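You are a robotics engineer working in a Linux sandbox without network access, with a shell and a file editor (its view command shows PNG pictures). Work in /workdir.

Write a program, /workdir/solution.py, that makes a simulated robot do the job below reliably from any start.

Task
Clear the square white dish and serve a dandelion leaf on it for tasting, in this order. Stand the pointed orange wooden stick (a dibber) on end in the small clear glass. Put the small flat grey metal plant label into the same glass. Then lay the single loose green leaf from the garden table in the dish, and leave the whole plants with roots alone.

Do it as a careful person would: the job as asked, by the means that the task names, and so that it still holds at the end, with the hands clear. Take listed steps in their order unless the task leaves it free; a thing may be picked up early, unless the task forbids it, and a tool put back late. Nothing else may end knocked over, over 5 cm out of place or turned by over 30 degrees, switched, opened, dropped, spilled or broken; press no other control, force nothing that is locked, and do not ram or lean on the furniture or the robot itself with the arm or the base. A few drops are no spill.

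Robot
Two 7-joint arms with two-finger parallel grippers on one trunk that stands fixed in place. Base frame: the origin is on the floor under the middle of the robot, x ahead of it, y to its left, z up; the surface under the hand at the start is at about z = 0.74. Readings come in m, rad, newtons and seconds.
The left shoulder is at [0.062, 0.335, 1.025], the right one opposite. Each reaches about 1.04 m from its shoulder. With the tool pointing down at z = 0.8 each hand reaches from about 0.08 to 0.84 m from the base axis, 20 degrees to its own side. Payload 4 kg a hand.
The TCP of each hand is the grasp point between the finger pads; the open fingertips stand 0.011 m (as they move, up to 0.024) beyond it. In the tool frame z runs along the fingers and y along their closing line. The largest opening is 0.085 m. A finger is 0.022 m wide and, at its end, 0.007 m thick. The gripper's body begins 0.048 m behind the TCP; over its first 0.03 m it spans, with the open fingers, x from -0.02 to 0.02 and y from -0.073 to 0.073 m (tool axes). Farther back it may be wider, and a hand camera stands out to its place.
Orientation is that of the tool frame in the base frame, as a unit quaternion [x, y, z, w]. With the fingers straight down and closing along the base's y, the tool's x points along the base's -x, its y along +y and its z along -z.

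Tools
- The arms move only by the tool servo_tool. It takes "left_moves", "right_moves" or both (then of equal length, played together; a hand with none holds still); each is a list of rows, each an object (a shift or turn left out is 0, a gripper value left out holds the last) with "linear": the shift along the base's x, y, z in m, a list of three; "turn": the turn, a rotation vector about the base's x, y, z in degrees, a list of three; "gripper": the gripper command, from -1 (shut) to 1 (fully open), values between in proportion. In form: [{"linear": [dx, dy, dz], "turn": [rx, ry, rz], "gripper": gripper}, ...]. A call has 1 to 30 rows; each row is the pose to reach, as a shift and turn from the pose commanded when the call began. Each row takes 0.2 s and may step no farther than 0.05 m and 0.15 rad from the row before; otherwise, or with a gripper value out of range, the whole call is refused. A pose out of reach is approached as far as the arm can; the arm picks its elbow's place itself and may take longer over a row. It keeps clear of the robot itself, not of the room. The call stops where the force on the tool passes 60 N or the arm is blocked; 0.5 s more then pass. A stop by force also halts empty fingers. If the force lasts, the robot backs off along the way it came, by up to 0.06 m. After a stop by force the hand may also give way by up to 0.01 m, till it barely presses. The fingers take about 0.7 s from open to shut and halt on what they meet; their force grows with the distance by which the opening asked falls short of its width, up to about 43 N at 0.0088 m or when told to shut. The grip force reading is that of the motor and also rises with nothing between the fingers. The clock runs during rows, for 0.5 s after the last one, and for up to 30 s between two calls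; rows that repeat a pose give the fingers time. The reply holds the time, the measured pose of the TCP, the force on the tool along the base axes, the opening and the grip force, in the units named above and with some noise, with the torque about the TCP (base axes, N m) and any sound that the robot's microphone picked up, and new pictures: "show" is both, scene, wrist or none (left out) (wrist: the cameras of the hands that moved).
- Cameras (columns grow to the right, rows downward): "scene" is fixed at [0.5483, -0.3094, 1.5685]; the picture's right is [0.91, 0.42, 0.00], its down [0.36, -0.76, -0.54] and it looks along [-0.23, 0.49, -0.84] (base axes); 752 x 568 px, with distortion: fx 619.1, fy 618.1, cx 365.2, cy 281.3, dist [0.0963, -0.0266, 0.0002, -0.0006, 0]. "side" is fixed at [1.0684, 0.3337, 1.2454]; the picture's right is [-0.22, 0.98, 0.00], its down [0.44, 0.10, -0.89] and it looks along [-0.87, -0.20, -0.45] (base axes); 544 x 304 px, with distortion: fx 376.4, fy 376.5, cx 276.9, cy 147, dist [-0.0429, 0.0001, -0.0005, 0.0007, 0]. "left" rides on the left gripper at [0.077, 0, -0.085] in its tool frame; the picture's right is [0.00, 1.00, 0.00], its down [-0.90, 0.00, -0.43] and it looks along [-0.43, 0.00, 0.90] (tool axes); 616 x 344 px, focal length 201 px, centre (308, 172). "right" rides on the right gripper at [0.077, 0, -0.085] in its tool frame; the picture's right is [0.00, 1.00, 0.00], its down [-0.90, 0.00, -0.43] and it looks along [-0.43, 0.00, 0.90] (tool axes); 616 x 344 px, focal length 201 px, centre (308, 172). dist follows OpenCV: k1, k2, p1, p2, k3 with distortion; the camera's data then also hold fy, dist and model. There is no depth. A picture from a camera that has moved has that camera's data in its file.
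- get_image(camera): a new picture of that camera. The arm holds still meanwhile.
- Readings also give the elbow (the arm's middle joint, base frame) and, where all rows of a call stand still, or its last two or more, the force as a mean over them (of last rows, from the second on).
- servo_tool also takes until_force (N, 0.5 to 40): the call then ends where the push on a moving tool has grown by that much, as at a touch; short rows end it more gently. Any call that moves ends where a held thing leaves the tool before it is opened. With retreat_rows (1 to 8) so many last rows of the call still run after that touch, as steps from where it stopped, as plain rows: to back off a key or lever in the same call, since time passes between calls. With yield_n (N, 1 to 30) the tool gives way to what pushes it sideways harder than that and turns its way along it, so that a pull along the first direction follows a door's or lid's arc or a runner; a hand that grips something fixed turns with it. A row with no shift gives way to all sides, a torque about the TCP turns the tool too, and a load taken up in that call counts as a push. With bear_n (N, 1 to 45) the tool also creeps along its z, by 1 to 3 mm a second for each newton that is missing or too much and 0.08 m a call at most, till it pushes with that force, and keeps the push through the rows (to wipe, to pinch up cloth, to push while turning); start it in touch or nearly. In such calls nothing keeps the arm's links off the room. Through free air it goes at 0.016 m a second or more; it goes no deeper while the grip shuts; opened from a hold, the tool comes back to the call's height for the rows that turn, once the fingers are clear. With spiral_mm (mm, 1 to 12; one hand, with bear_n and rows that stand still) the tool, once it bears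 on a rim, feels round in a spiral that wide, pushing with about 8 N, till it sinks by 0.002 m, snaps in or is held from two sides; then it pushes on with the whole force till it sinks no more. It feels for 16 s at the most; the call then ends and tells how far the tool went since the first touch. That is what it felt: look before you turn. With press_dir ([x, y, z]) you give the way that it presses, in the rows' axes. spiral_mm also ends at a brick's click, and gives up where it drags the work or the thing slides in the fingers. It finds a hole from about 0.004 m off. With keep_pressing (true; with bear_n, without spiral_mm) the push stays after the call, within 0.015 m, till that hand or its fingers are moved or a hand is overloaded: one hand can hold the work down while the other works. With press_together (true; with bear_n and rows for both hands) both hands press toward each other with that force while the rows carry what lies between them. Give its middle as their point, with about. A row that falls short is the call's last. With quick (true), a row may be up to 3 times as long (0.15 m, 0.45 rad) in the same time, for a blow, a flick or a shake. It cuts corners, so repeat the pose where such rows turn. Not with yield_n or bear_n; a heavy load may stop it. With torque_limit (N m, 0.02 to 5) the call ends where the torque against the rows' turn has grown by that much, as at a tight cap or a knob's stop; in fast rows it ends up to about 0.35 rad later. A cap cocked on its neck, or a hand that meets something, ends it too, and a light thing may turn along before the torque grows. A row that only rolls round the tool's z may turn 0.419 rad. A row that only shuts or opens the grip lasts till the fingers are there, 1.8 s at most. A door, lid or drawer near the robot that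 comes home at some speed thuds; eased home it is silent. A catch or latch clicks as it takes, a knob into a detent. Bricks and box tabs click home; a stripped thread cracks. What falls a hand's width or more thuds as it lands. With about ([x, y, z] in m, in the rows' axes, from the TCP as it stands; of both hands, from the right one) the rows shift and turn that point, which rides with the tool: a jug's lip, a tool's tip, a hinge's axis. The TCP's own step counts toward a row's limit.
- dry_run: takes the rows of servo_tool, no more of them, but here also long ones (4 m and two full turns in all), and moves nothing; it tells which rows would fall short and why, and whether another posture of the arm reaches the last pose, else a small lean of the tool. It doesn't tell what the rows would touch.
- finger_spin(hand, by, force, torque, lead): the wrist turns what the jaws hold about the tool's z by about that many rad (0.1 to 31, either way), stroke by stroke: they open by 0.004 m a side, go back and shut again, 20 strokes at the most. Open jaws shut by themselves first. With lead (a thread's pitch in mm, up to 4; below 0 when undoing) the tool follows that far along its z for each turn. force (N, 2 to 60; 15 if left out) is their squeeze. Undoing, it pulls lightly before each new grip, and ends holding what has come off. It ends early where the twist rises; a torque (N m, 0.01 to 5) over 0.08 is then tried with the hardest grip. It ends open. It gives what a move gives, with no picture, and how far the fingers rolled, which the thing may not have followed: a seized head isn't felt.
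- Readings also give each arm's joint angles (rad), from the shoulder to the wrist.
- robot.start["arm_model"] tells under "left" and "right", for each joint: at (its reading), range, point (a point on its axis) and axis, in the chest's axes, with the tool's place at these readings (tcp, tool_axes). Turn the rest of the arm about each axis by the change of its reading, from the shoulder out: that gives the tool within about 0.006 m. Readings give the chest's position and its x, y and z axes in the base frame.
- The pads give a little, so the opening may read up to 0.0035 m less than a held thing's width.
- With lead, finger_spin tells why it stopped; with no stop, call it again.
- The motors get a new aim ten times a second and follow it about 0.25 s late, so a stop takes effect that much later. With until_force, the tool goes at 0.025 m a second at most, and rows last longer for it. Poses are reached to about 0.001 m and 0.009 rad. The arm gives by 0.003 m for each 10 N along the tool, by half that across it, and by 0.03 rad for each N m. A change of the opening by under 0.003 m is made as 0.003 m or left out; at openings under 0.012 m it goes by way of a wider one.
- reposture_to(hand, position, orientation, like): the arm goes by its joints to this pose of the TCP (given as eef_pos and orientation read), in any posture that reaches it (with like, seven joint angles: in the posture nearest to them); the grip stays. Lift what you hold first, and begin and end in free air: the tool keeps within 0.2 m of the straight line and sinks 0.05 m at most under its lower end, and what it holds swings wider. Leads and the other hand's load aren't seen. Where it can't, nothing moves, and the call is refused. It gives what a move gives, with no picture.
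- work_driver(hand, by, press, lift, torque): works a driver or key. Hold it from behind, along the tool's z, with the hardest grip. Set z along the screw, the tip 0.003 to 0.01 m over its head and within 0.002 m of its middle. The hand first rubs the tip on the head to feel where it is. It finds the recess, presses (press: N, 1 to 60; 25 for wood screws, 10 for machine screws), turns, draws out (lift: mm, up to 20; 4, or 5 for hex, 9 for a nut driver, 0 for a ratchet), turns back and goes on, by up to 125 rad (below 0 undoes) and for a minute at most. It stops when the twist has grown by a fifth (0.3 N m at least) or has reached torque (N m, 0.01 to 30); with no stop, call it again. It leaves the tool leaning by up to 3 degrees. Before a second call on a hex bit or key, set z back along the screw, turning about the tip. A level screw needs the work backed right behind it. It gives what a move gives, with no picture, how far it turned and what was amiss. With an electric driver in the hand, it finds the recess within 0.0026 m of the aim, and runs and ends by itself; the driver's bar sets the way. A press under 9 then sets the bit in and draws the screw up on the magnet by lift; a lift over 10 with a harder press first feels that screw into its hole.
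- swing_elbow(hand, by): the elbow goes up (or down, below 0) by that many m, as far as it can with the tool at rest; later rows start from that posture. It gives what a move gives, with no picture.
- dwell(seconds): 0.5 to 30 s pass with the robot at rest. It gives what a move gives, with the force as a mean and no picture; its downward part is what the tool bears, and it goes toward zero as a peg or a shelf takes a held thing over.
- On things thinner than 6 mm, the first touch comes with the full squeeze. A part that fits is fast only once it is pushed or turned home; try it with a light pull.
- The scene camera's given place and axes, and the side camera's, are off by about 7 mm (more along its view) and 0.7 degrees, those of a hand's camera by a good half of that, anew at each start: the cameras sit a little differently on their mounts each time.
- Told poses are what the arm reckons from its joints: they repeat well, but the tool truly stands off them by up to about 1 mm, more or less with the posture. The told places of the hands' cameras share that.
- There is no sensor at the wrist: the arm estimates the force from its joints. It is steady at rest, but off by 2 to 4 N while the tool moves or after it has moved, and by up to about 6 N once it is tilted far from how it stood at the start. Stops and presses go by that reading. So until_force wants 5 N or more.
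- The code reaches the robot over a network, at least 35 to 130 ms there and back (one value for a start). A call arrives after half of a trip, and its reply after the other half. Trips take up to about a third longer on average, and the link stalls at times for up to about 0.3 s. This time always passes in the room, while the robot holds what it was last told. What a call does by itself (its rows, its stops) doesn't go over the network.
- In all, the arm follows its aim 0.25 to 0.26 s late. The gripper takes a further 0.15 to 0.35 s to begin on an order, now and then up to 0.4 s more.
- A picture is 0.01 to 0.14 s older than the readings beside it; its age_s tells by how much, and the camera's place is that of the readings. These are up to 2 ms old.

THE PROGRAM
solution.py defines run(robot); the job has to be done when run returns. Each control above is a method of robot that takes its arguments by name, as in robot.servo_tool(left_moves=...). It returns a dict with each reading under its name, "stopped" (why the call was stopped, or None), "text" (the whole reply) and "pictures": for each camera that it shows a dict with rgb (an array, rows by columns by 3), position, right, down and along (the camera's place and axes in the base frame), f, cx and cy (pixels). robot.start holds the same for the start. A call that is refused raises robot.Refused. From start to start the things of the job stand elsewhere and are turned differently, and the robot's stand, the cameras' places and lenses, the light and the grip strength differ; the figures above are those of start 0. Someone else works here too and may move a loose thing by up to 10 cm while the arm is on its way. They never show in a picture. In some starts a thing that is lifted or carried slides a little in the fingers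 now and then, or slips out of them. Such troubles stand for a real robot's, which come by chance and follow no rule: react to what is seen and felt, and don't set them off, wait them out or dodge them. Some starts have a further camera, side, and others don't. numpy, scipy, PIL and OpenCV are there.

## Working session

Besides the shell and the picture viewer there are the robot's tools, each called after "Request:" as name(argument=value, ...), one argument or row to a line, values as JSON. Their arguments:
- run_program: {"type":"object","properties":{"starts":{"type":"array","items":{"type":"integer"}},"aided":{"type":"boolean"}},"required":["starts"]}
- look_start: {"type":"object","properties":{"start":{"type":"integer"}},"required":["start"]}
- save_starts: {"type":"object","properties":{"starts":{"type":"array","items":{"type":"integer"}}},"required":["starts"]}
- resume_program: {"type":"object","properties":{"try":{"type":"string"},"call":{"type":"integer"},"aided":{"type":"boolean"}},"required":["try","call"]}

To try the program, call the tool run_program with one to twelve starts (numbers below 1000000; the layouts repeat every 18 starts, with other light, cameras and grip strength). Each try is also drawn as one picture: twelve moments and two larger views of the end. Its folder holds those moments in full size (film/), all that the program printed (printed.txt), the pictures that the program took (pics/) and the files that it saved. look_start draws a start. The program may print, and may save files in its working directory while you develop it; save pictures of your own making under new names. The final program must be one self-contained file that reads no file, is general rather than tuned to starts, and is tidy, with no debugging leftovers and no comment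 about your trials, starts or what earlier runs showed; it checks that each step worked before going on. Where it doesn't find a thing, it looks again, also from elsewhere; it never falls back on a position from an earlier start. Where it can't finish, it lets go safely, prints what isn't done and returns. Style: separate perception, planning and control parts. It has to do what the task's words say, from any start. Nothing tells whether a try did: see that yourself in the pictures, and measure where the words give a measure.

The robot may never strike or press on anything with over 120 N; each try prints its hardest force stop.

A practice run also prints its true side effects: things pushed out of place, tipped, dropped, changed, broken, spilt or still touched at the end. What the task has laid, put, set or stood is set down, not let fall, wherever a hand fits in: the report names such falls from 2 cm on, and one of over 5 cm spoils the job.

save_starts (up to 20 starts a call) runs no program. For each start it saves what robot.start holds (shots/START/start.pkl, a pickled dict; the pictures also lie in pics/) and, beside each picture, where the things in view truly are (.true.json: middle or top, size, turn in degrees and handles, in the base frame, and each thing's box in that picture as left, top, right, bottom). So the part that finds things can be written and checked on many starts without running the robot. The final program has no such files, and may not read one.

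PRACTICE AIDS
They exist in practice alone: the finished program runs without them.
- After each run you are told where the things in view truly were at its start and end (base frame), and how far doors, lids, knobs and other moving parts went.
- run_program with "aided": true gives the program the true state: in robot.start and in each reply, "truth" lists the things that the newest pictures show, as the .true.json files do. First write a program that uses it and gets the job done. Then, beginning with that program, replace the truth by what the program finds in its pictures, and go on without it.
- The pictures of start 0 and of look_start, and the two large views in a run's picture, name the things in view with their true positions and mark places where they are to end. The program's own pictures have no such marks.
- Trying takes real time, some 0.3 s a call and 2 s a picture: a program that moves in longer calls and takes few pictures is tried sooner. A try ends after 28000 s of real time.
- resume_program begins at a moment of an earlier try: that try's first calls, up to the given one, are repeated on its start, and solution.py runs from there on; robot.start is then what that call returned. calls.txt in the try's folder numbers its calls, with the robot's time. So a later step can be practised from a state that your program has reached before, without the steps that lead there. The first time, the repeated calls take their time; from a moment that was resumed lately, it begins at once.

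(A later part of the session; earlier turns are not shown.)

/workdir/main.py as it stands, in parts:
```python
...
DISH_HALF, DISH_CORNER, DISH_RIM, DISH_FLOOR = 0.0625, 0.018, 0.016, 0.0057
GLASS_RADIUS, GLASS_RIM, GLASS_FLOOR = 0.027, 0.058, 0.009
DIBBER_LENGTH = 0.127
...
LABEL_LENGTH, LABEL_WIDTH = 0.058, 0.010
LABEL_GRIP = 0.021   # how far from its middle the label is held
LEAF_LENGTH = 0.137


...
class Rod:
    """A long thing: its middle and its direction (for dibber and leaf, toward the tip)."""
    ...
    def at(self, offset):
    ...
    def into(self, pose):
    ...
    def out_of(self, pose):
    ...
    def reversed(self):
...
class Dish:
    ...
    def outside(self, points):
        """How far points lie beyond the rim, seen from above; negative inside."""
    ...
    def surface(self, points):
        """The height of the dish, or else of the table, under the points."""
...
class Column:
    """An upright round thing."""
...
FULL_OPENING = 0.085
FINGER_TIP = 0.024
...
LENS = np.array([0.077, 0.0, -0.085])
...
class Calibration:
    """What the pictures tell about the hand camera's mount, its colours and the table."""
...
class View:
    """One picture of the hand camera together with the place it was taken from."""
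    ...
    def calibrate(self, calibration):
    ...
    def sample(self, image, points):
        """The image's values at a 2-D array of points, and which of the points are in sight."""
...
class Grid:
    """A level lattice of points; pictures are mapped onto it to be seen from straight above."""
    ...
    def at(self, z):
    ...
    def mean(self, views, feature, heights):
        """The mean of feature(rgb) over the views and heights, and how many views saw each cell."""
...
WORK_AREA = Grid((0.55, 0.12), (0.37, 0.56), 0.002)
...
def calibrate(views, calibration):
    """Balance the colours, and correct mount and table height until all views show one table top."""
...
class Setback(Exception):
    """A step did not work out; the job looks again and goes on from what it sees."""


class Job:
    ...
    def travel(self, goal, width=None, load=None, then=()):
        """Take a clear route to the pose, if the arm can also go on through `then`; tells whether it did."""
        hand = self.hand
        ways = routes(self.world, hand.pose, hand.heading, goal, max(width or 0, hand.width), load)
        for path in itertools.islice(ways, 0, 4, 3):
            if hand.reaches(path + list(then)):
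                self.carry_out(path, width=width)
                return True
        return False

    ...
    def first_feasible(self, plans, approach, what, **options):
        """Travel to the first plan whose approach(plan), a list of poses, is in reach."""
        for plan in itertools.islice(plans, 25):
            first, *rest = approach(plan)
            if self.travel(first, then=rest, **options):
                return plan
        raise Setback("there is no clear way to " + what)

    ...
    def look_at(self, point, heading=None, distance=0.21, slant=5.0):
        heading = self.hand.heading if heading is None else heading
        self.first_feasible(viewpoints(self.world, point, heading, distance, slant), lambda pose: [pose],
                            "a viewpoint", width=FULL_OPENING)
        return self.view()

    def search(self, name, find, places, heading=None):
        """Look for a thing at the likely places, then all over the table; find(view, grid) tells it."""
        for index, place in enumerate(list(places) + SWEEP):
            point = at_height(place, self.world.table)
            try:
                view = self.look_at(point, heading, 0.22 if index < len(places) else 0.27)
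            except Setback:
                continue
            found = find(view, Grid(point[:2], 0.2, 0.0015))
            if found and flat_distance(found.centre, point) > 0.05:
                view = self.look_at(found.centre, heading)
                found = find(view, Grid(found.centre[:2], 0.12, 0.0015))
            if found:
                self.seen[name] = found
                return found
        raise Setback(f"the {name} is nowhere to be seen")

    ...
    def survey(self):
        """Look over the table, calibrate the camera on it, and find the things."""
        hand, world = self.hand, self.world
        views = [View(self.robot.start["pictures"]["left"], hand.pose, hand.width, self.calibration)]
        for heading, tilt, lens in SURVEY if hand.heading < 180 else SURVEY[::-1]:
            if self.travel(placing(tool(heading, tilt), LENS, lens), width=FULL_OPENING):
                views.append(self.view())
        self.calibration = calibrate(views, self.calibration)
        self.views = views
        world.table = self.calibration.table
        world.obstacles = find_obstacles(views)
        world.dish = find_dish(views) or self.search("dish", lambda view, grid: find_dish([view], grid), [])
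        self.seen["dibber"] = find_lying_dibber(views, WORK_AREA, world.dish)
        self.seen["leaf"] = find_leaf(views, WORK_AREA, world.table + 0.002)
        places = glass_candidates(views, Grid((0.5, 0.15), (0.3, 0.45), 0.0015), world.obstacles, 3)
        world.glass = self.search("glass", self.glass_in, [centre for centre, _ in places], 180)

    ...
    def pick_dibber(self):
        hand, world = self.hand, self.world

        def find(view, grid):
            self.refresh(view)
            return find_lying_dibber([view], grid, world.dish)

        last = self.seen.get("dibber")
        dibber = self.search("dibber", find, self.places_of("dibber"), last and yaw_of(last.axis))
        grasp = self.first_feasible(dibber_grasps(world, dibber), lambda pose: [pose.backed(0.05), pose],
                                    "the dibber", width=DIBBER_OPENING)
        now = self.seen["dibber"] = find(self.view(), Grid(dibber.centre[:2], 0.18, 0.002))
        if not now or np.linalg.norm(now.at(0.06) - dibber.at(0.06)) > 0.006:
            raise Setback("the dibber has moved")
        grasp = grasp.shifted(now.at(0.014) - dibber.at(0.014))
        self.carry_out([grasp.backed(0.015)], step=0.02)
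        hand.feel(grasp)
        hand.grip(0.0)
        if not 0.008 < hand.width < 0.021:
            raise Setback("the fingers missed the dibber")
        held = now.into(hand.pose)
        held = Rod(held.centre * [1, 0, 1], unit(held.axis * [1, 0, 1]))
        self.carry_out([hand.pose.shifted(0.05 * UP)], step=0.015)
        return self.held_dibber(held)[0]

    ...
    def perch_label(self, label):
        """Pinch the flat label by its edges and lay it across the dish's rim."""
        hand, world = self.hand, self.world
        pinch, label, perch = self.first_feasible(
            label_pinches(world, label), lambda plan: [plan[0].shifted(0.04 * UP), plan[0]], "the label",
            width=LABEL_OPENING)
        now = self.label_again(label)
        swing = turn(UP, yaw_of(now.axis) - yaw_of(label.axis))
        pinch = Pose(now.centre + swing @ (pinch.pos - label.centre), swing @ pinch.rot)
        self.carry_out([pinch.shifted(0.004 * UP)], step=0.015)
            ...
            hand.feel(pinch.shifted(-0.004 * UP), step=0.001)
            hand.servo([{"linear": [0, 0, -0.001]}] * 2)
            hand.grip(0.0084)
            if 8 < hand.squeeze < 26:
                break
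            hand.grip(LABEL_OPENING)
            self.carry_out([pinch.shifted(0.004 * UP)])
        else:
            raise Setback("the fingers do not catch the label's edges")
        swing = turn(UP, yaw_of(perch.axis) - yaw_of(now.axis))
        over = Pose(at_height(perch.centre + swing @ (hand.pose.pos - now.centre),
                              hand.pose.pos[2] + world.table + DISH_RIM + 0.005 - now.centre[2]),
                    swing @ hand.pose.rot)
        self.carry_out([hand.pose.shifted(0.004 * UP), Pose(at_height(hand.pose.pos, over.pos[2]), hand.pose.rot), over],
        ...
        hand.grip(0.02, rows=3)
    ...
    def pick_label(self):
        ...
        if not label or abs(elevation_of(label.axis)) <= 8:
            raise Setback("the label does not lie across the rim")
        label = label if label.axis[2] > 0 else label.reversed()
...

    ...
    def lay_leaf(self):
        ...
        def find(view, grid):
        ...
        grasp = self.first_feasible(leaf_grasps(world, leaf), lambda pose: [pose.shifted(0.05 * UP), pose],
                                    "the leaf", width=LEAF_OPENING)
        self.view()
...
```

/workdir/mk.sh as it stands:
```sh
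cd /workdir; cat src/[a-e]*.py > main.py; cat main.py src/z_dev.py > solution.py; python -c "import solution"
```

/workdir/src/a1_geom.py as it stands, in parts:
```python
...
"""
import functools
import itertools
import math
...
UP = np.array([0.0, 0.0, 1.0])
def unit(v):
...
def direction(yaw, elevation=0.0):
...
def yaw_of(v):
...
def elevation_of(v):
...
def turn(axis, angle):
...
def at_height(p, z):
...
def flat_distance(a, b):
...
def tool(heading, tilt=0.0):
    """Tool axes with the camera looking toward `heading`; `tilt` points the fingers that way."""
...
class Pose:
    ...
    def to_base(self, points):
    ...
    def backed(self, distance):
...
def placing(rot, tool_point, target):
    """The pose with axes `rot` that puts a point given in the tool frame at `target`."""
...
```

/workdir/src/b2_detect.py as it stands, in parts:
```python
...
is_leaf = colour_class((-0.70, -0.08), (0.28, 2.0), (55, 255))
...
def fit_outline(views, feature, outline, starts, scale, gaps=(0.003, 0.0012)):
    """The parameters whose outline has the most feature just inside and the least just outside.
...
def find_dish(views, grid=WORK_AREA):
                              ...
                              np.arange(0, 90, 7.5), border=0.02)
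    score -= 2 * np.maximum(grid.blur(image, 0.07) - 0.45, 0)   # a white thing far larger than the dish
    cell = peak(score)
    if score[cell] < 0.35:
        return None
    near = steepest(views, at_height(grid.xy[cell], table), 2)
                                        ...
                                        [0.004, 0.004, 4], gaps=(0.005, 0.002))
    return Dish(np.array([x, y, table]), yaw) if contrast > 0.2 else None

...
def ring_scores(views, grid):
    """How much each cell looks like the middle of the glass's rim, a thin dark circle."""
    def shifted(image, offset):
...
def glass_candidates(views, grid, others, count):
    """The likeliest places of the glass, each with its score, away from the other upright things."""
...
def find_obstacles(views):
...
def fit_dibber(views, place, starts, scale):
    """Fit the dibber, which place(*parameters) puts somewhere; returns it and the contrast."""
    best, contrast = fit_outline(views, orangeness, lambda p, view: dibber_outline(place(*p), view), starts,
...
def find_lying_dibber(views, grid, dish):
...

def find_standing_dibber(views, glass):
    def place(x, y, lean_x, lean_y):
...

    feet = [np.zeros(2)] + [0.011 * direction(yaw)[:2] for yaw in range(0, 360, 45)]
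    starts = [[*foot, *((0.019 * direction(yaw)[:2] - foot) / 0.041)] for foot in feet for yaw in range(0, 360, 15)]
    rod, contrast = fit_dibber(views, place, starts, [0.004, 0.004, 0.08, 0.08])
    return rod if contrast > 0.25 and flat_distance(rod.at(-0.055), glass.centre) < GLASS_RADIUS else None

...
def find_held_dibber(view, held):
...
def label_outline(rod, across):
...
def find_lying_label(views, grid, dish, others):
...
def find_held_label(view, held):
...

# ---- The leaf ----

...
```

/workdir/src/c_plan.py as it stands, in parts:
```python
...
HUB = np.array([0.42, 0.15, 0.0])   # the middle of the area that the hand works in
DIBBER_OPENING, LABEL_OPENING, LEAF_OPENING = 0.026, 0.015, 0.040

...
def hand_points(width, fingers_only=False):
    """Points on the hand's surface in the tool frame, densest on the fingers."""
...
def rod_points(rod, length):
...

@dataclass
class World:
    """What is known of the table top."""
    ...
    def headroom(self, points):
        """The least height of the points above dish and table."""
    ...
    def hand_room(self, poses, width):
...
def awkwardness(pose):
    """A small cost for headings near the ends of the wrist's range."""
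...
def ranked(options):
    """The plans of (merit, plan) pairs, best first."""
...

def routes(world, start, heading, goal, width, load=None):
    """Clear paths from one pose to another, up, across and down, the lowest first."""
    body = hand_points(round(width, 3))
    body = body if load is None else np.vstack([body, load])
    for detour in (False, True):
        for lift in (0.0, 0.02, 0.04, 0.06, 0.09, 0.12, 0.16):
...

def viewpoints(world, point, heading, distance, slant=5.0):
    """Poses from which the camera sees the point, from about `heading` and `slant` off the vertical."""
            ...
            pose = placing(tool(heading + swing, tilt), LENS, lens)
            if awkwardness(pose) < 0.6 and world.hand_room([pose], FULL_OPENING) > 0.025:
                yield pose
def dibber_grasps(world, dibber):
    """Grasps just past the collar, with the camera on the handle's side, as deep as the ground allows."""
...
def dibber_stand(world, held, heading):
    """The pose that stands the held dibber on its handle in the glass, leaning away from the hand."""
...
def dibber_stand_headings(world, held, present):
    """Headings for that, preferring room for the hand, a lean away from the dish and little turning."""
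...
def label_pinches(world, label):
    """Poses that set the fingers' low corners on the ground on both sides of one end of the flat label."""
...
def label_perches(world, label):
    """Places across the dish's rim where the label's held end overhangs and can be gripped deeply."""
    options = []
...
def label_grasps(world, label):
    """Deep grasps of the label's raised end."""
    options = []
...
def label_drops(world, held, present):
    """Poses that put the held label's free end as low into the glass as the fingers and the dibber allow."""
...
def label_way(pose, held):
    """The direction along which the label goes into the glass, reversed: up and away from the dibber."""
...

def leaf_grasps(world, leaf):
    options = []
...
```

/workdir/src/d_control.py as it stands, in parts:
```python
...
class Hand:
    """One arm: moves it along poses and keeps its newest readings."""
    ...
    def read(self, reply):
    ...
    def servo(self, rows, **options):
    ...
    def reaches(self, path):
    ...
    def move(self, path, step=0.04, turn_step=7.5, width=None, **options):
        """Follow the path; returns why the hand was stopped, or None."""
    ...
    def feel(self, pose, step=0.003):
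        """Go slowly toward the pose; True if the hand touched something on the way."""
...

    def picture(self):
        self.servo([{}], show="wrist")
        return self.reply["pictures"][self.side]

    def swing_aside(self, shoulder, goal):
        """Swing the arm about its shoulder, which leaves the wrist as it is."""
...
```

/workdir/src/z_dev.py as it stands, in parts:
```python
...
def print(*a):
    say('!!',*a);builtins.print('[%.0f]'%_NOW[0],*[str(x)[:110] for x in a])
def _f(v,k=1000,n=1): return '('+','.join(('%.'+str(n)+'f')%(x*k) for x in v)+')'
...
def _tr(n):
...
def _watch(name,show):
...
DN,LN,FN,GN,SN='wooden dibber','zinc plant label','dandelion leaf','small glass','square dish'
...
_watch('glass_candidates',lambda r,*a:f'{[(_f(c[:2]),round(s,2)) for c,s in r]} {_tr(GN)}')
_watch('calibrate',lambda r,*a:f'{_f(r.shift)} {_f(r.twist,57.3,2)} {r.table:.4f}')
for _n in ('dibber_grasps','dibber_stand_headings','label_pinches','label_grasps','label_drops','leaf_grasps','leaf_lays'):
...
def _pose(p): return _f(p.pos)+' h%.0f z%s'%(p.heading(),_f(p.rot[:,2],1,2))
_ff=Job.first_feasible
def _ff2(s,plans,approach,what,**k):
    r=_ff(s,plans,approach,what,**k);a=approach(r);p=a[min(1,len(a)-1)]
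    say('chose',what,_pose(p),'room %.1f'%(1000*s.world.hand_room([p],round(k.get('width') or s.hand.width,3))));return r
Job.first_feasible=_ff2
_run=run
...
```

View /workdir/m.png

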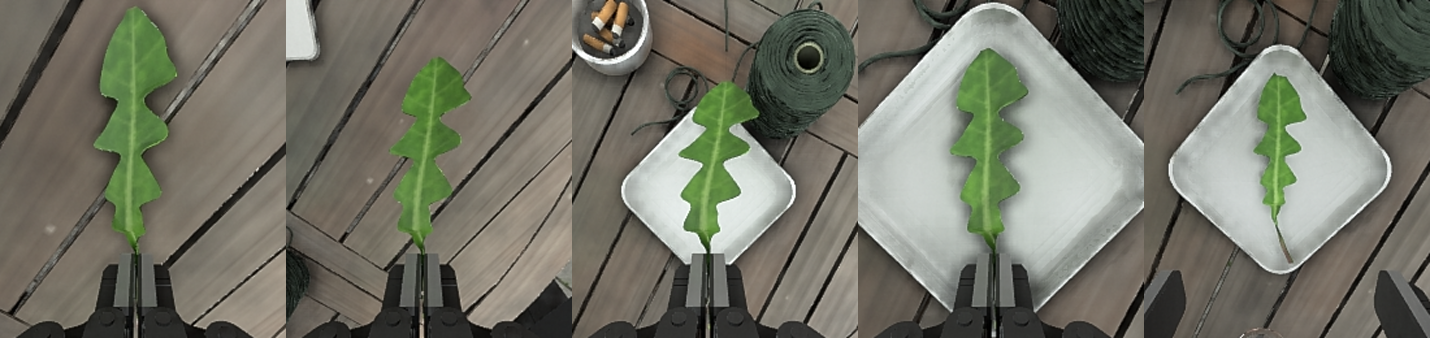

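```bash
cd /workdir && python - <<'E'
import re
s=open('src/b2_detect.py').read()
i=s.index('# ---- The leaf ----')
s=s[:i]+'''def label_in_glass(view, glass):
    """How clearly the view shows the label leaning in the glass."""
    def outline(p, _):
        axis = unit([p[2], p[3], 1.0])
        rod = Rod(glass.centre + [p[0], p[1], GLASS_FLOOR] + LABEL_LENGTH / 2 * axis, axis)
        return label_outline(rod, 0.8 * unit(np.cross(axis, rod.centre - view.position)))

    return fit_outline([view], label_likeness, outline, leaning_starts(0.014, 0.023, 0.049),
                       [0.003, 0.003, 0.06, 0.06], gaps=(0.003,))[1]


# ---- The leaf ----

def stem_of(points, z):
    """The place on the stem to hold a leaf by, pointing toward the blade; None if the shape is no leaf."""
    axis, across = np.linalg.svd(points - points.mean(0), full_matrices=False)[2]
    along = (points - points.mean(0)) @ axis
    along = -along if along.max() > -along.min() else along   # the blade is broadest toward its tip
    if not 0.07 < np.ptp(along) < 0.15 or np.ptp(points @ across) > 0.06:
        return None
    station = max(along.max() - LEAF_GRIP, along.min() + 0.004)
    grip = points[np.abs(along - station) <= np.abs(along - station).min() + 0.004].mean(0)
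    ahead = points[(along > station) & (along < station + 0.06)].mean(0)
    return Rod(at_height(grip, z), unit(at_height(ahead - grip, 0.0)))


def find_leaf(views, grid, z):
    """The stem of the green shape that is as large as one leaf and lies by itself; a whole plant is far larger."""
    image, seen = grid.mean(views, is_leaf, [z])
    green = cv2.morphologyEx((image > 0.4).astype(np.uint8), cv2.MORPH_OPEN, np.ones((2, 2), np.uint8)) > 0
    groups, count = ndimage.label(ndimage.distance_transform_edt(~green) * grid.cell < 0.012)
    unknown = seen < 0.5
    unknown[[0, -1], :] = unknown[:, [0, -1]] = True
    shapes = [grid.xy[green & (groups == index)] for index in range(1, count + 1) if not unknown[groups == index].any()]
    stems = (stem_of(points, z) for points in sorted(shapes, key=len, reverse=True)
             if 0.0005 < len(points) * grid.cell ** 2 < 0.0032)
    return next(filter(None, stems), None)


def leaf_in_fingers(view):
    window = Grid((0.026, 0.0), (0.010, 0.014), 0.001).at(FINGER_TIP)
    return view.sample(is_leaf(view.rgb).astype(np.float32), view.pose.to_base(window))[0].mean() > 0.08


def leaf_in_dish(view, dish):
    grid = Grid(dish.centre[:2], 0.11, 0.0015)
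    green = grid.at(0.0)[grid.mean([view], is_leaf, [dish.centre[2] + 0.010])[0] > 0.4]
    return len(green) * grid.cell ** 2 > 0.0007 and (dish.outside(green) < 0).mean() > 0.93
'''
s=s.replace('''    feet = [np.zeros(2)] + [0.011 * direction(yaw)[:2] for yaw in range(0, 360, 45)]
    starts = [[*foot, *((0.019 * direction(yaw)[:2] - foot) / 0.041)] for foot in feet for yaw in range(0, 360, 15)]
    rod, contrast = fit_dibber(views, place, starts, [0.004, 0.004, 0.08, 0.08])
''','''    rod, contrast = fit_dibber(views, place, leaning_starts(0.011, 0.019, 0.041), [0.004, 0.004, 0.08, 0.08])
''')
s=s.replace('''def find_standing_dibber''','''def leaning_starts(foot_radius, rim_radius, rise):
    """Feet and slopes of the ways in which a long thing can lean in the glass."""
    feet = [np.zeros(2)] + [foot_radius * direction(yaw)[:2] for yaw in range(0, 360, 45)]
    return [[*foot, *((rim_radius * direction(yaw)[:2] - foot) / rise)] for foot in feet for yaw in range(0, 360, 15)]


def find_standing_dibber''')
s=s.replace("return Dish(np.array([x, y, table]), yaw) if contrast > 0.2 else None","return Dish(np.array([x, y, table]), yaw) if contrast > 0.5 else None")
s=s.replace("    if score[cell] < 0.35:\n","    if score[cell] < 0.45:\n")
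open('src/b2_detect.py','w').write(s)

s=open('src/a1_geom.py').read()
s=s.replace("LEAF_LENGTH = 0.137\n","LEAF_GRIP = 0.112    # how far from its tip the leaf is held\n")
open('src/a1_geom.py','w').write(s)

s=open('src/c_plan.py').read()
i=s.index('def leaf_grasps')
s=s[:i]+'''def leaf_grasps(world, stem):
    """Pinches of the stem from above, with the camera over the blade."""
    options = []
    for offset, swing in itertools.product((0.0, 0.012, 0.025, 0.045), (0, -15, 15, -30, 30)):
        pose = placing(tool(yaw_of(-stem.axis) + swing), [0, 0, FINGER_TIP], stem.at(offset))
        pose = pose.backed(-world.headroom(pose.to_base(hand_points(LEAF_OPENING, True))))
        room = world.hand_room([pose, pose.shifted(0.04 * UP)], LEAF_OPENING)
        uneven = pose.pos[2] - FINGER_TIP - world.dish.surface(stem.at(offset))
        if room > 0.003 and uneven < 0.002:
            options.append((min(room, 0.012) - 0.25 * offset - 2e-4 * abs(swing), pose))
    return ranked(options)


def leaf_lays(world, present):
    """Poses that bring the leaf down along a diagonal of the dish, leaning back to lift the drooping blade."""
    options = []
    for corner, tilt, back in itertools.product(range(4), (-22, -12, 0), (0.043, 0.035)):
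        yaw = world.dish.yaw + 45 + 90 * corner
        grip = world.dish.centre + (DISH_FLOOR + 0.011) * UP + back * direction(yaw)
        pose = placing(tool(yaw, tilt), [0, 0, FINGER_TIP], grip)
        room = world.hand_room([pose, pose.shifted(0.04 * UP)], 0.02)
        if room > 0.004:
            cost = 3e-4 * (tilt + 22) - 0.3 * back + 3e-5 * abs(pose.heading() - present) + 0.01 * awkwardness(pose)
            options.append((min(room, 0.02) - cost, pose))
    return ranked(options)
'''
s=s.replace("0.026, 0.015, 0.040","0.026, 0.015, 0.030")
s=s.replace('''def routes(world, start, heading, goal, width, load=None):
    """Clear paths from one pose to another, up, across and down, the lowest first."""
    body = hand_points(round(width, 3))
    body = body if load is None else np.vstack([body, load])
''','''def routes(world, start, heading, goal, body):
    """Clear paths for the body (points in the tool frame): up, across and down, the lowest first."""
''')
s=s.replace("def viewpoints(world, point, heading, distance, slant=5.0):","def viewpoints(world, point, heading, distance, slant, body):")
s=s.replace("world.hand_room([pose], FULL_OPENING) > 0.025","world.room(pose.to_base(body)) > 0.025")
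open('src/c_plan.py','w').write(s)
E
cat > src/e_job.py <<'E'


# ======================================================================================
# The job
# ======================================================================================

RIGHT_SHOULDER, RIGHT_REST = np.array([0.062, -0.335, 1.025]), np.array([0.27, -0.58, 1.08])
SURVEY = [(75, -10, (0.45, -0.17, 1.06)), (130, -15, (0.42, 0.00, 1.02)), (180, 15, (0.55, 0.12, 1.09)),
          (180, -8, (0.43, 0.25, 1.05)), (230, -20, (0.53, 0.42, 1.07)), (285, -10, (0.52, 0.28, 1.03))]
SWEEP = [(x, y) for x, ys in ((0.38, (-0.25, -0.05, 0.15, 0.35)), (0.56, (0.4, 0.2, 0.0, -0.2))) for y in ys]
ATTEMPTS = 6


class Setback(Exception):
    """A step did not work out; the job looks again and goes on from what it sees."""


@dataclass
class Load:
    """What the hand carries."""
    points: np.ndarray   # in the tool frame
    source: Pose         # where it was taken
    least_width: float   # the fingers are empty when they read less


class Job:
    def __init__(self, robot):
        self.robot = robot
        self.hand = Hand(robot, "left")
        self.calibration = Calibration(np.zeros(3), np.zeros(3), 0.74, np.ones(3))
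        self.world = World(self.calibration.table, [])
        self.load = None
        self.last_view = None
        self.seen = {}   # where each thing was last seen

    # ---- Getting about ----

    def body(self, width=None):
        points = hand_points(round(max(width or 0, self.hand.width), 3))
        return np.vstack([points, self.load.points]) if self.load else points

    def travel(self, goal, width=None, then=()):
        """Take a clear route to the pose, if the arm can also go on through `then`; tells whether it did."""
        hand = self.hand
        for path in itertools.islice(routes(self.world, hand.pose, hand.heading, goal, self.body(width)), 0, 4, 3):
            if hand.reaches(path + list(then)):
                self.carry_out(path, width=width)
                return True
        return False

    def carry_out(self, path, **options):
        stopped = self.hand.move(path, **options)
        if stopped:
            raise Setback("a move was cut short: " + stopped)

    def approach(self, plans, poses, what, width=None):
        """Travel to the first of poses(plan) for the best plan whose poses are all in reach."""
        for plan in itertools.islice(plans, 25):
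            first, *rest = poses(plan)
            if self.travel(first, width, rest):
                return plan
        raise Setback("there is no clear way to " + what)

    def release(self, width):
        self.load = None
        self.hand.grip(width)

    def let_go(self):
        """Put back what the hand may still hold, and rise clear."""
        hand, load = self.hand, self.load
        if load and hand.width > load.least_width:
            with contextlib.suppress(Setback):
                self.travel(load.source.shifted(0.03 * UP))
                hand.feel(Pose(at_height(hand.pose.pos, load.source.pos[2]), hand.pose.rot))
        self.release(hand.width + 0.008)
        hand.move([hand.pose.shifted(0.04 * UP)], step=0.015)

    # ---- Looking ----

    def view(self):
        picture = self.hand.picture()
        self.last_view = View(picture, self.hand.pose, self.hand.width, self.calibration)
        return self.last_view

    def look_at(self, point, heading=None, distance=0.21, slant=5.0):
        heading = self.hand.heading if heading is None else heading
        width = None if self.load else FULL_OPENING
        if self.load:
            point = point + 0.06 * direction(heading + 90)   # to see past it
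        self.approach(viewpoints(self.world, point, heading, distance, slant, self.body(width)),
                      lambda pose: [pose], "a viewpoint", width)
        return self.view()

    def search(self, name, find, places=(), heading=None, distance=0.22):
        """Look for a thing where it was, at other likely places, then all over; find(view, grid) tells it."""
        last = self.seen.get(name)
        likely = ([last.centre] if last else []) + list(places)
        for index, place in enumerate(likely + SWEEP):
            point = at_height(place, self.world.table)
            with contextlib.suppress(Setback):
                view = self.look_at(point, heading, distance if index < len(likely) else 0.28)
                found = find(view, Grid(point[:2], 0.2, 0.0015))
                if found and flat_distance(found.centre, point) > 0.05:
                    view = self.look_at(at_height(found.centre, self.world.table), heading, distance)
                    found = find(view, Grid(found.centre[:2], 0.14, 0.0015))
                if found:
                    self.seen[name] = found
                    return found
        raise Setback(f"the {name} is nowhere to be seen")

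    def look_again(self, name, find, rod, stations, tolerance):
        """One more look from close by, before the fingers go down on a thing."""
        now = find(self.view(), Grid(rod.centre[:2], 0.2, 0.0015))
        self.seen[name] = now or rod
        if now and name == "label" and now.axis @ rod.axis < 0:
            now = now.reversed()
        if not now or np.linalg.norm(now.at(stations) - rod.at(stations), axis=-1).max() > tolerance:
            raise Setback(f"the {name} is no longer where it was")
        return now

    def survey(self):
        """Look over the table, calibrate the camera on it, and find the things."""
        hand, world = self.hand, self.world
        views = [View(self.robot.start["pictures"]["left"], hand.pose, hand.width, self.calibration)]
        for heading, tilt, lens in SURVEY if hand.heading < 180 else SURVEY[::-1]:
            if self.travel(placing(tool(heading, tilt), LENS, lens), FULL_OPENING):
                views.append(self.view())
        self.calibration = calibrate(views, self.calibration)
        world.table = self.calibration.table
        world.obstacles = find_obstacles(views)
        world.dish = self.seen["dish"] = find_dish(views) or self.locate_dish()
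        self.seen["dibber"] = find_lying_dibber(views, WORK_AREA, world.dish)
        self.seen["leaf"] = find_leaf(views, WORK_AREA, world.table + 0.002)
        places = glass_candidates(views, Grid((0.5, 0.15), (0.3, 0.45), 0.0015), world.obstacles, 3)
        self.locate_glass([centre for centre, _ in places], 180)

    # ---- Dish and glass ----

    def locate_dish(self):
        self.world.dish = self.search("dish", lambda view, grid: find_dish([view], grid))
        return self.world.dish

    def track_dish(self, view):
        dish = find_dish([view], Grid(self.world.dish.centre[:2], 0.2, 0.002))
        if dish:
            self.world.dish = self.seen["dish"] = dish
        return dish

    def glass_in(self, view, grid):
        """The glass as the view shows it; a fainter rim will do where it is expected."""
        (centre, score), = glass_candidates([view], grid, self.world.obstacles, 1)
        expected = self.world.glass and flat_distance(centre, self.world.glass.centre) < 0.008
        return Column(centre, GLASS_RADIUS, GLASS_RIM) if score > (0.38 if expected else 0.56) else None

    def locate_glass(self, places=(), heading=None, distance=0.22):
        """Find the glass from above; tells whether it is where it was."""
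        world, before = self.world, self.world.glass
        world.glass = self.search("glass", self.glass_in, places, heading, distance)
        if world.standing:
            world.standing.centre += world.glass.centre - before.centre
        return before and flat_distance(before.centre, world.glass.centre) < 0.004

    def hover_over_glass(self, held, go, follow, length):
        """Bring a held thing over the glass, afresh if the thing has slid or the glass has moved."""
        checked_from_above = False
        for _ in range(5):
            plan = go(held)
            before, held = held, follow(held)
            glass = self.glass_in(self.last_view, Grid(self.world.glass.centre[:2], 0.14, 0.001))
            if not checked_from_above and not (glass and flat_distance(glass.centre, self.world.glass.centre) < 0.004):
                checked_from_above = self.locate_glass(distance=0.27)
            elif np.linalg.norm(held.at(-length / 2) - before.at(-length / 2)) < 0.12 * length:
                return plan, before, held
        raise Setback("the hand does not come to rest over the glass")

    def inspect_glass(self):
        """Look at the glass from above and from a side, and note how the dibber stands in it."""
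        self.locate_glass(distance=0.28)
        world = self.world
        views = [self.last_view, self.look_at(world.glass.centre + 0.04 * UP, self.side_heading(), 0.25, 25)]
        world.standing = find_standing_dibber(views, world.glass)
        return views

    def side_heading(self):
        return self.hand.heading + (70 if self.hand.heading < 180 else -70)

    # ---- The dibber ----

    def find_dibber(self, view, grid):
        self.track_dish(view)
        return find_lying_dibber([view], grid, self.world.dish)

    def pick_dibber(self):
        hand, world = self.hand, self.world
        last = self.seen.get("dibber")
        dibber = self.search("dibber", self.find_dibber, [world.dish.centre, world.glass.centre],
                             last and yaw_of(last.axis) % 360)
        grasp = self.approach(dibber_grasps(world, dibber), lambda pose: [pose.backed(0.05), pose], "the dibber",
                              DIBBER_OPENING)
        now = self.look_again("dibber", self.find_dibber, dibber, [-0.05, 0.05], 0.006)
        grasp = grasp.shifted(now.at(0.02) - dibber.at(0.02))
        self.carry_out([grasp.backed(0.015)], step=0.02)
        hand.feel(grasp)
        hand.grip(0.0)
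        if not 0.008 < hand.width < 0.021:
            raise Setback("the fingers missed the dibber")
        held = centred(now.into(hand.pose))
        self.load = Load(rod_points(held, DIBBER_LENGTH), hand.pose, 0.005)
        self.carry_out([hand.pose.shifted(0.05 * UP)], step=0.015)
        return held

    def follow_dibber(self, held):
        held = find_held_dibber(self.view(), held)
        if not held or self.hand.width < self.load.least_width:
            raise Setback("the dibber is not in the fingers as it was")
        self.load.points = rod_points(held, DIBBER_LENGTH)
        return held

    def stand_dibber(self):
        hand, world = self.hand, self.world

        def go(held):
            def poses(heading):
                pose = dibber_stand(world, held, heading)
                return [pose.shifted(0.075 * UP), pose, pose.backed(0.05)]
            return self.approach(dibber_stand_headings(world, held, hand.heading), poses, "the glass")

        heading, _, held = self.hover_over_glass(self.pick_dibber(), go, self.follow_dibber, DIBBER_LENGTH)
        for lift in (0.058, 0.022):
            self.carry_out([dibber_stand(world, held, heading).shifted(lift * UP)], step=0.012)
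            held = self.follow_dibber(held)
        stand = dibber_stand(world, held, heading)
        self.carry_out([stand.shifted(0.008 * UP)], step=0.008)
        hand.feel(stand.shifted(-0.006 * UP), step=0.0015)
        world.standing = held.out_of(hand.pose)
        self.release(0.03)
        self.carry_out([hand.pose.backed(0.05)], step=0.015)

    def dibber_stands(self):
        self.inspect_glass()
        return bool(self.world.standing)

    # ---- The label ----

    def find_label(self, view, grid):
        self.track_dish(view)
        return find_lying_label([view], grid, self.world.dish, self.world.obstacles + [self.world.glass])

    def pinch_label(self, pinch):
        """Set the fingers on the ground and close them on the label's edges, but no further."""
        hand = self.hand
        for _ in range(4):
            self.carry_out([pinch.shifted(0.004 * UP)], step=0.015)
            hand.feel(pinch.shifted(-0.004 * UP), step=0.001)
            hand.press(0.001)
            hand.grip(0.0084)
            if 8 < hand.squeeze < 26:
                return
            hand.grip(LABEL_OPENING)
        raise Setback("the fingers do not catch the label's edges")

    def perch_label(self, label):
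        """Pinch the flat label by its edges and lay it across the dish's rim."""
        hand, world = self.hand, self.world
        pinch, label, perch = self.approach(
            label_pinches(world, label), lambda plan: [plan[0].shifted(0.04 * UP), plan[0]], "the label", LABEL_OPENING)
        now = self.look_again("label", self.find_label, label, [-0.025, 0.025], 0.005)
        self.pinch_label(carried(pinch, label, now))
        self.load = Load(rod_points(now.into(hand.pose), LABEL_LENGTH), hand.pose, 0.009)
        over = carried(hand.pose, now, Rod(at_height(perch.centre, world.table + DISH_RIM + 0.005), perch.axis))
        self.carry_out([hand.pose.shifted(0.004 * UP), Pose(at_height(hand.pose.pos, over.pos[2]), hand.pose.rot)],
                       step=0.008)
        if world.dish.outside(now.centre) > 0 or abs(over.heading() - hand.heading) > 30:
            self.approach([over], lambda pose: [pose.shifted(0.02 * UP), pose], "the dish's rim")
        self.carry_out([over], step=0.012)
        self.seen["label"] = perch
        self.release(0.02)
        self.carry_out([hand.pose.shifted(0.04 * UP)], step=0.015)
        return self.find_label(self.view(), Grid(perch.centre[:2], 0.14, 0.0015))

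    def pick_label(self):
        hand, world = self.hand, self.world
        label = self.search("label", self.find_label, [world.dish.centre, world.glass.centre], 170)
        if abs(elevation_of(label.axis)) < 8:
            label = self.perch_label(label)
        if not label or abs(elevation_of(label.axis)) < 8:
            raise Setback("the label does not lie across the rim")
        label = label if label.axis[2] > 0 else label.reversed()
        grasp = self.approach(label_grasps(world, label), lambda pose: [pose.backed(0.04), pose],
                              "the label's raised end", 0.02)
        now = self.look_again("label", self.find_label, label, [-0.025, 0.025], 0.005)
        grasp = grasp.shifted(now.at(LABEL_GRIP) - label.at(LABEL_GRIP))
        self.carry_out([grasp.backed(0.015)], step=0.015)
        hand.feel(grasp)
        hand.grip(0.0075)
        held = centred(now.into(hand.pose))
        self.load = Load(rod_points(held, LABEL_LENGTH), hand.pose, 0.0088)
        self.carry_out([hand.pose.shifted(0.04 * UP)], step=0.012)
        return self.follow_label(held)

    def follow_label(self, held):
        held = find_held_label(self.view(), held) or held
        if self.hand.width < self.load.least_width:
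            raise Setback("the label is not in the fingers")
        self.load.points = rod_points(held, LABEL_LENGTH)
        return held

    def put_label(self):
        hand, world = self.hand, self.world

        def go(held):
            return self.approach(label_drops(world, held, hand.heading),
                                 lambda pose: [pose.shifted(0.055 * label_way(pose, held)), pose], "the glass")

        drop, planned, held = self.hover_over_glass(self.pick_label(), go, self.follow_label, LABEL_LENGTH)
        way = label_way(drop, planned)
        self.carry_out([drop.shifted(0.02 * way)], step=0.012)
        self.follow_label(held)
        hand.feel(drop, step=0.002)
        self.seen["label"] = None
        self.release(LABEL_OPENING)
        self.carry_out([hand.pose.shifted(0.06 * way)], step=0.012)

    def label_is_in(self):
        return max(label_in_glass(view, self.world.glass) for view in self.inspect_glass()) > 0.12

    # ---- The leaf ----

    def find_stem(self, view, grid):
        return find_leaf([view], grid, self.world.table + 0.002)

    def pick_leaf(self):
        hand, world = self.hand, self.world
        stem = self.search("leaf", self.find_stem, [world.dish.centre], 150)
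        grasp = self.approach(leaf_grasps(world, stem), lambda pose: [pose.shifted(0.06 * UP), pose], "the leaf",
                              LEAF_OPENING)
        self.view()
        self.carry_out([grasp.shifted(0.005 * UP)], step=0.015)
        hand.feel(grasp.shifted(-0.005 * UP), step=0.001)
        hand.press(0.001)
        hand.grip(0.0)
        self.load = Load(np.linspace([0, 0, FINGER_TIP], [0.1, 0, 0.07], 12), hand.pose, 0.0011)
        self.carry_out([hand.pose.shifted(0.07 * UP)], step=0.012)
        self.follow_leaf()

    def follow_leaf(self):
        if not leaf_in_fingers(self.view()):
            self.load = None
            raise Setback("the leaf is not in the fingers")

    def lay_leaf(self):
        hand, world = self.hand, self.world
        self.pick_leaf()
        for _ in range(4):
            lay = self.approach(leaf_lays(world, hand.heading), lambda pose: [pose.shifted(0.07 * UP), pose], "the dish")
            self.follow_leaf()
            planned = world.dish
            dish = self.track_dish(self.last_view) or self.locate_dish()
            if flat_distance(dish.centre, planned.centre) < 0.005 and flat_distance(hand.pose.pos, lay.pos) < 0.005:
                break
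        else:
            raise Setback("the hand does not come to rest over the dish")
        self.carry_out([lay.shifted(0.012 * UP)], step=0.012)
        hand.feel(lay)
        self.seen["leaf"] = None
        self.release(0.02)
        self.carry_out([hand.pose.shifted(0.06 * UP)], step=0.012)

    def leaf_is_in(self):
        dish = self.locate_dish()
        return leaf_in_dish(self.last_view, dish)

    # ---- The whole ----

    def attempt(self, action):
        """Run an action; after a setback, let go safely and return None."""
        try:
            return action()
        except (Setback, self.robot.Refused) as setback:
            print(setback)
            self.let_go()
            return None

    def accomplish(self, step, check):
        for _ in range(ATTEMPTS):
            self.attempt(step)
            if self.attempt(check):
                return True
        return False

    def run(self):
        steps = [("stand the dibber in the glass", self.stand_dibber, self.dibber_stands),
                 ("put the label into the glass", self.put_label, self.label_is_in),
                 ("lay the leaf in the dish", self.lay_leaf, self.leaf_is_in)]
        Hand(self.robot, "right").swing_aside(RIGHT_SHOULDER, RIGHT_REST)
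        done = 0
        if self.accomplish(self.survey, lambda: self.world.glass):
            while done < len(steps) and self.accomplish(*steps[done][1:]):
                done += 1
        self.hand.move([Pose(at_height(self.hand.pose.pos, self.world.table + 0.25), self.hand.pose.rot)])
        print("Not done: " + "; ".join(name for name, _, _ in steps[done:]) if steps[done:] else "The job is done.")


def run(robot):
    Job(robot).run()
E
python - <<'E'
s=open('/workdir/src/a1_geom.py').read()
s=s.replace("import functools\n","import contextlib\nimport functools\n")
s=s.replace('''@dataclass
class Dish:''','''def centred(held):
    """A thing in the tool frame once the pads have closed on it."""
    return Rod(held.centre * [1, 0, 1], unit(held.axis * [1, 0, 1]))


def carried(pose, before, after):
    """The pose that goes along with a thing as it shifts and turns about the vertical."""
    swing = turn(UP, yaw_of(after.axis) - yaw_of(before.axis))
    return Pose(after.centre + swing @ (pose.pos - before.centre), swing @ pose.rot)


@dataclass
class Dish:''')
open('/workdir/src/a1_geom.py','w').write(s)
s=open('/workdir/src/d_control.py').read()
s=s.replace('''    def picture(self):''','''    def press(self, depth):
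        self.servo([{"linear": [0.0, 0.0, -depth]}] * 2)

    def picture(self):''')
open('/workdir/src/d_control.py','w').write(s)
s=open('/workdir/src/z_dev.py').read()
s=s.replace("_ff=Job.first_feasible","_ff=Job.approach").replace("def _ff2(s,plans,approach,what,**k):\n    r=_ff(s,plans,approach,what,**k)","def _ff2(s,plans,approach,what,width=None):\n    r=_ff(s,plans,approach,what,width)").replace("k.get('width')","width").replace("Job.first_feasible=_ff2","Job.approach=_ff2")
s=s.replace("_watch('calibrate'","for _n in ('label_in_glass','leaf_in_fingers','leaf_in_dish'): _watch(_n,lambda r,*a:f'{round(float(r),2)} {_tr(LN)}')\n_watch('calibrate'")
s=s.replace("builtins.print('[%.0f]'%_NOW[0],*[str(x)[:110] for x in a])","builtins.print('[%.0f]'%_NOW[0],*[str(x)[:90] for x in a])")
open('/workdir/src/z_dev.py','w').write(s)
E
cd /workdir; sh mk.sh
```

```text
(no output)
```

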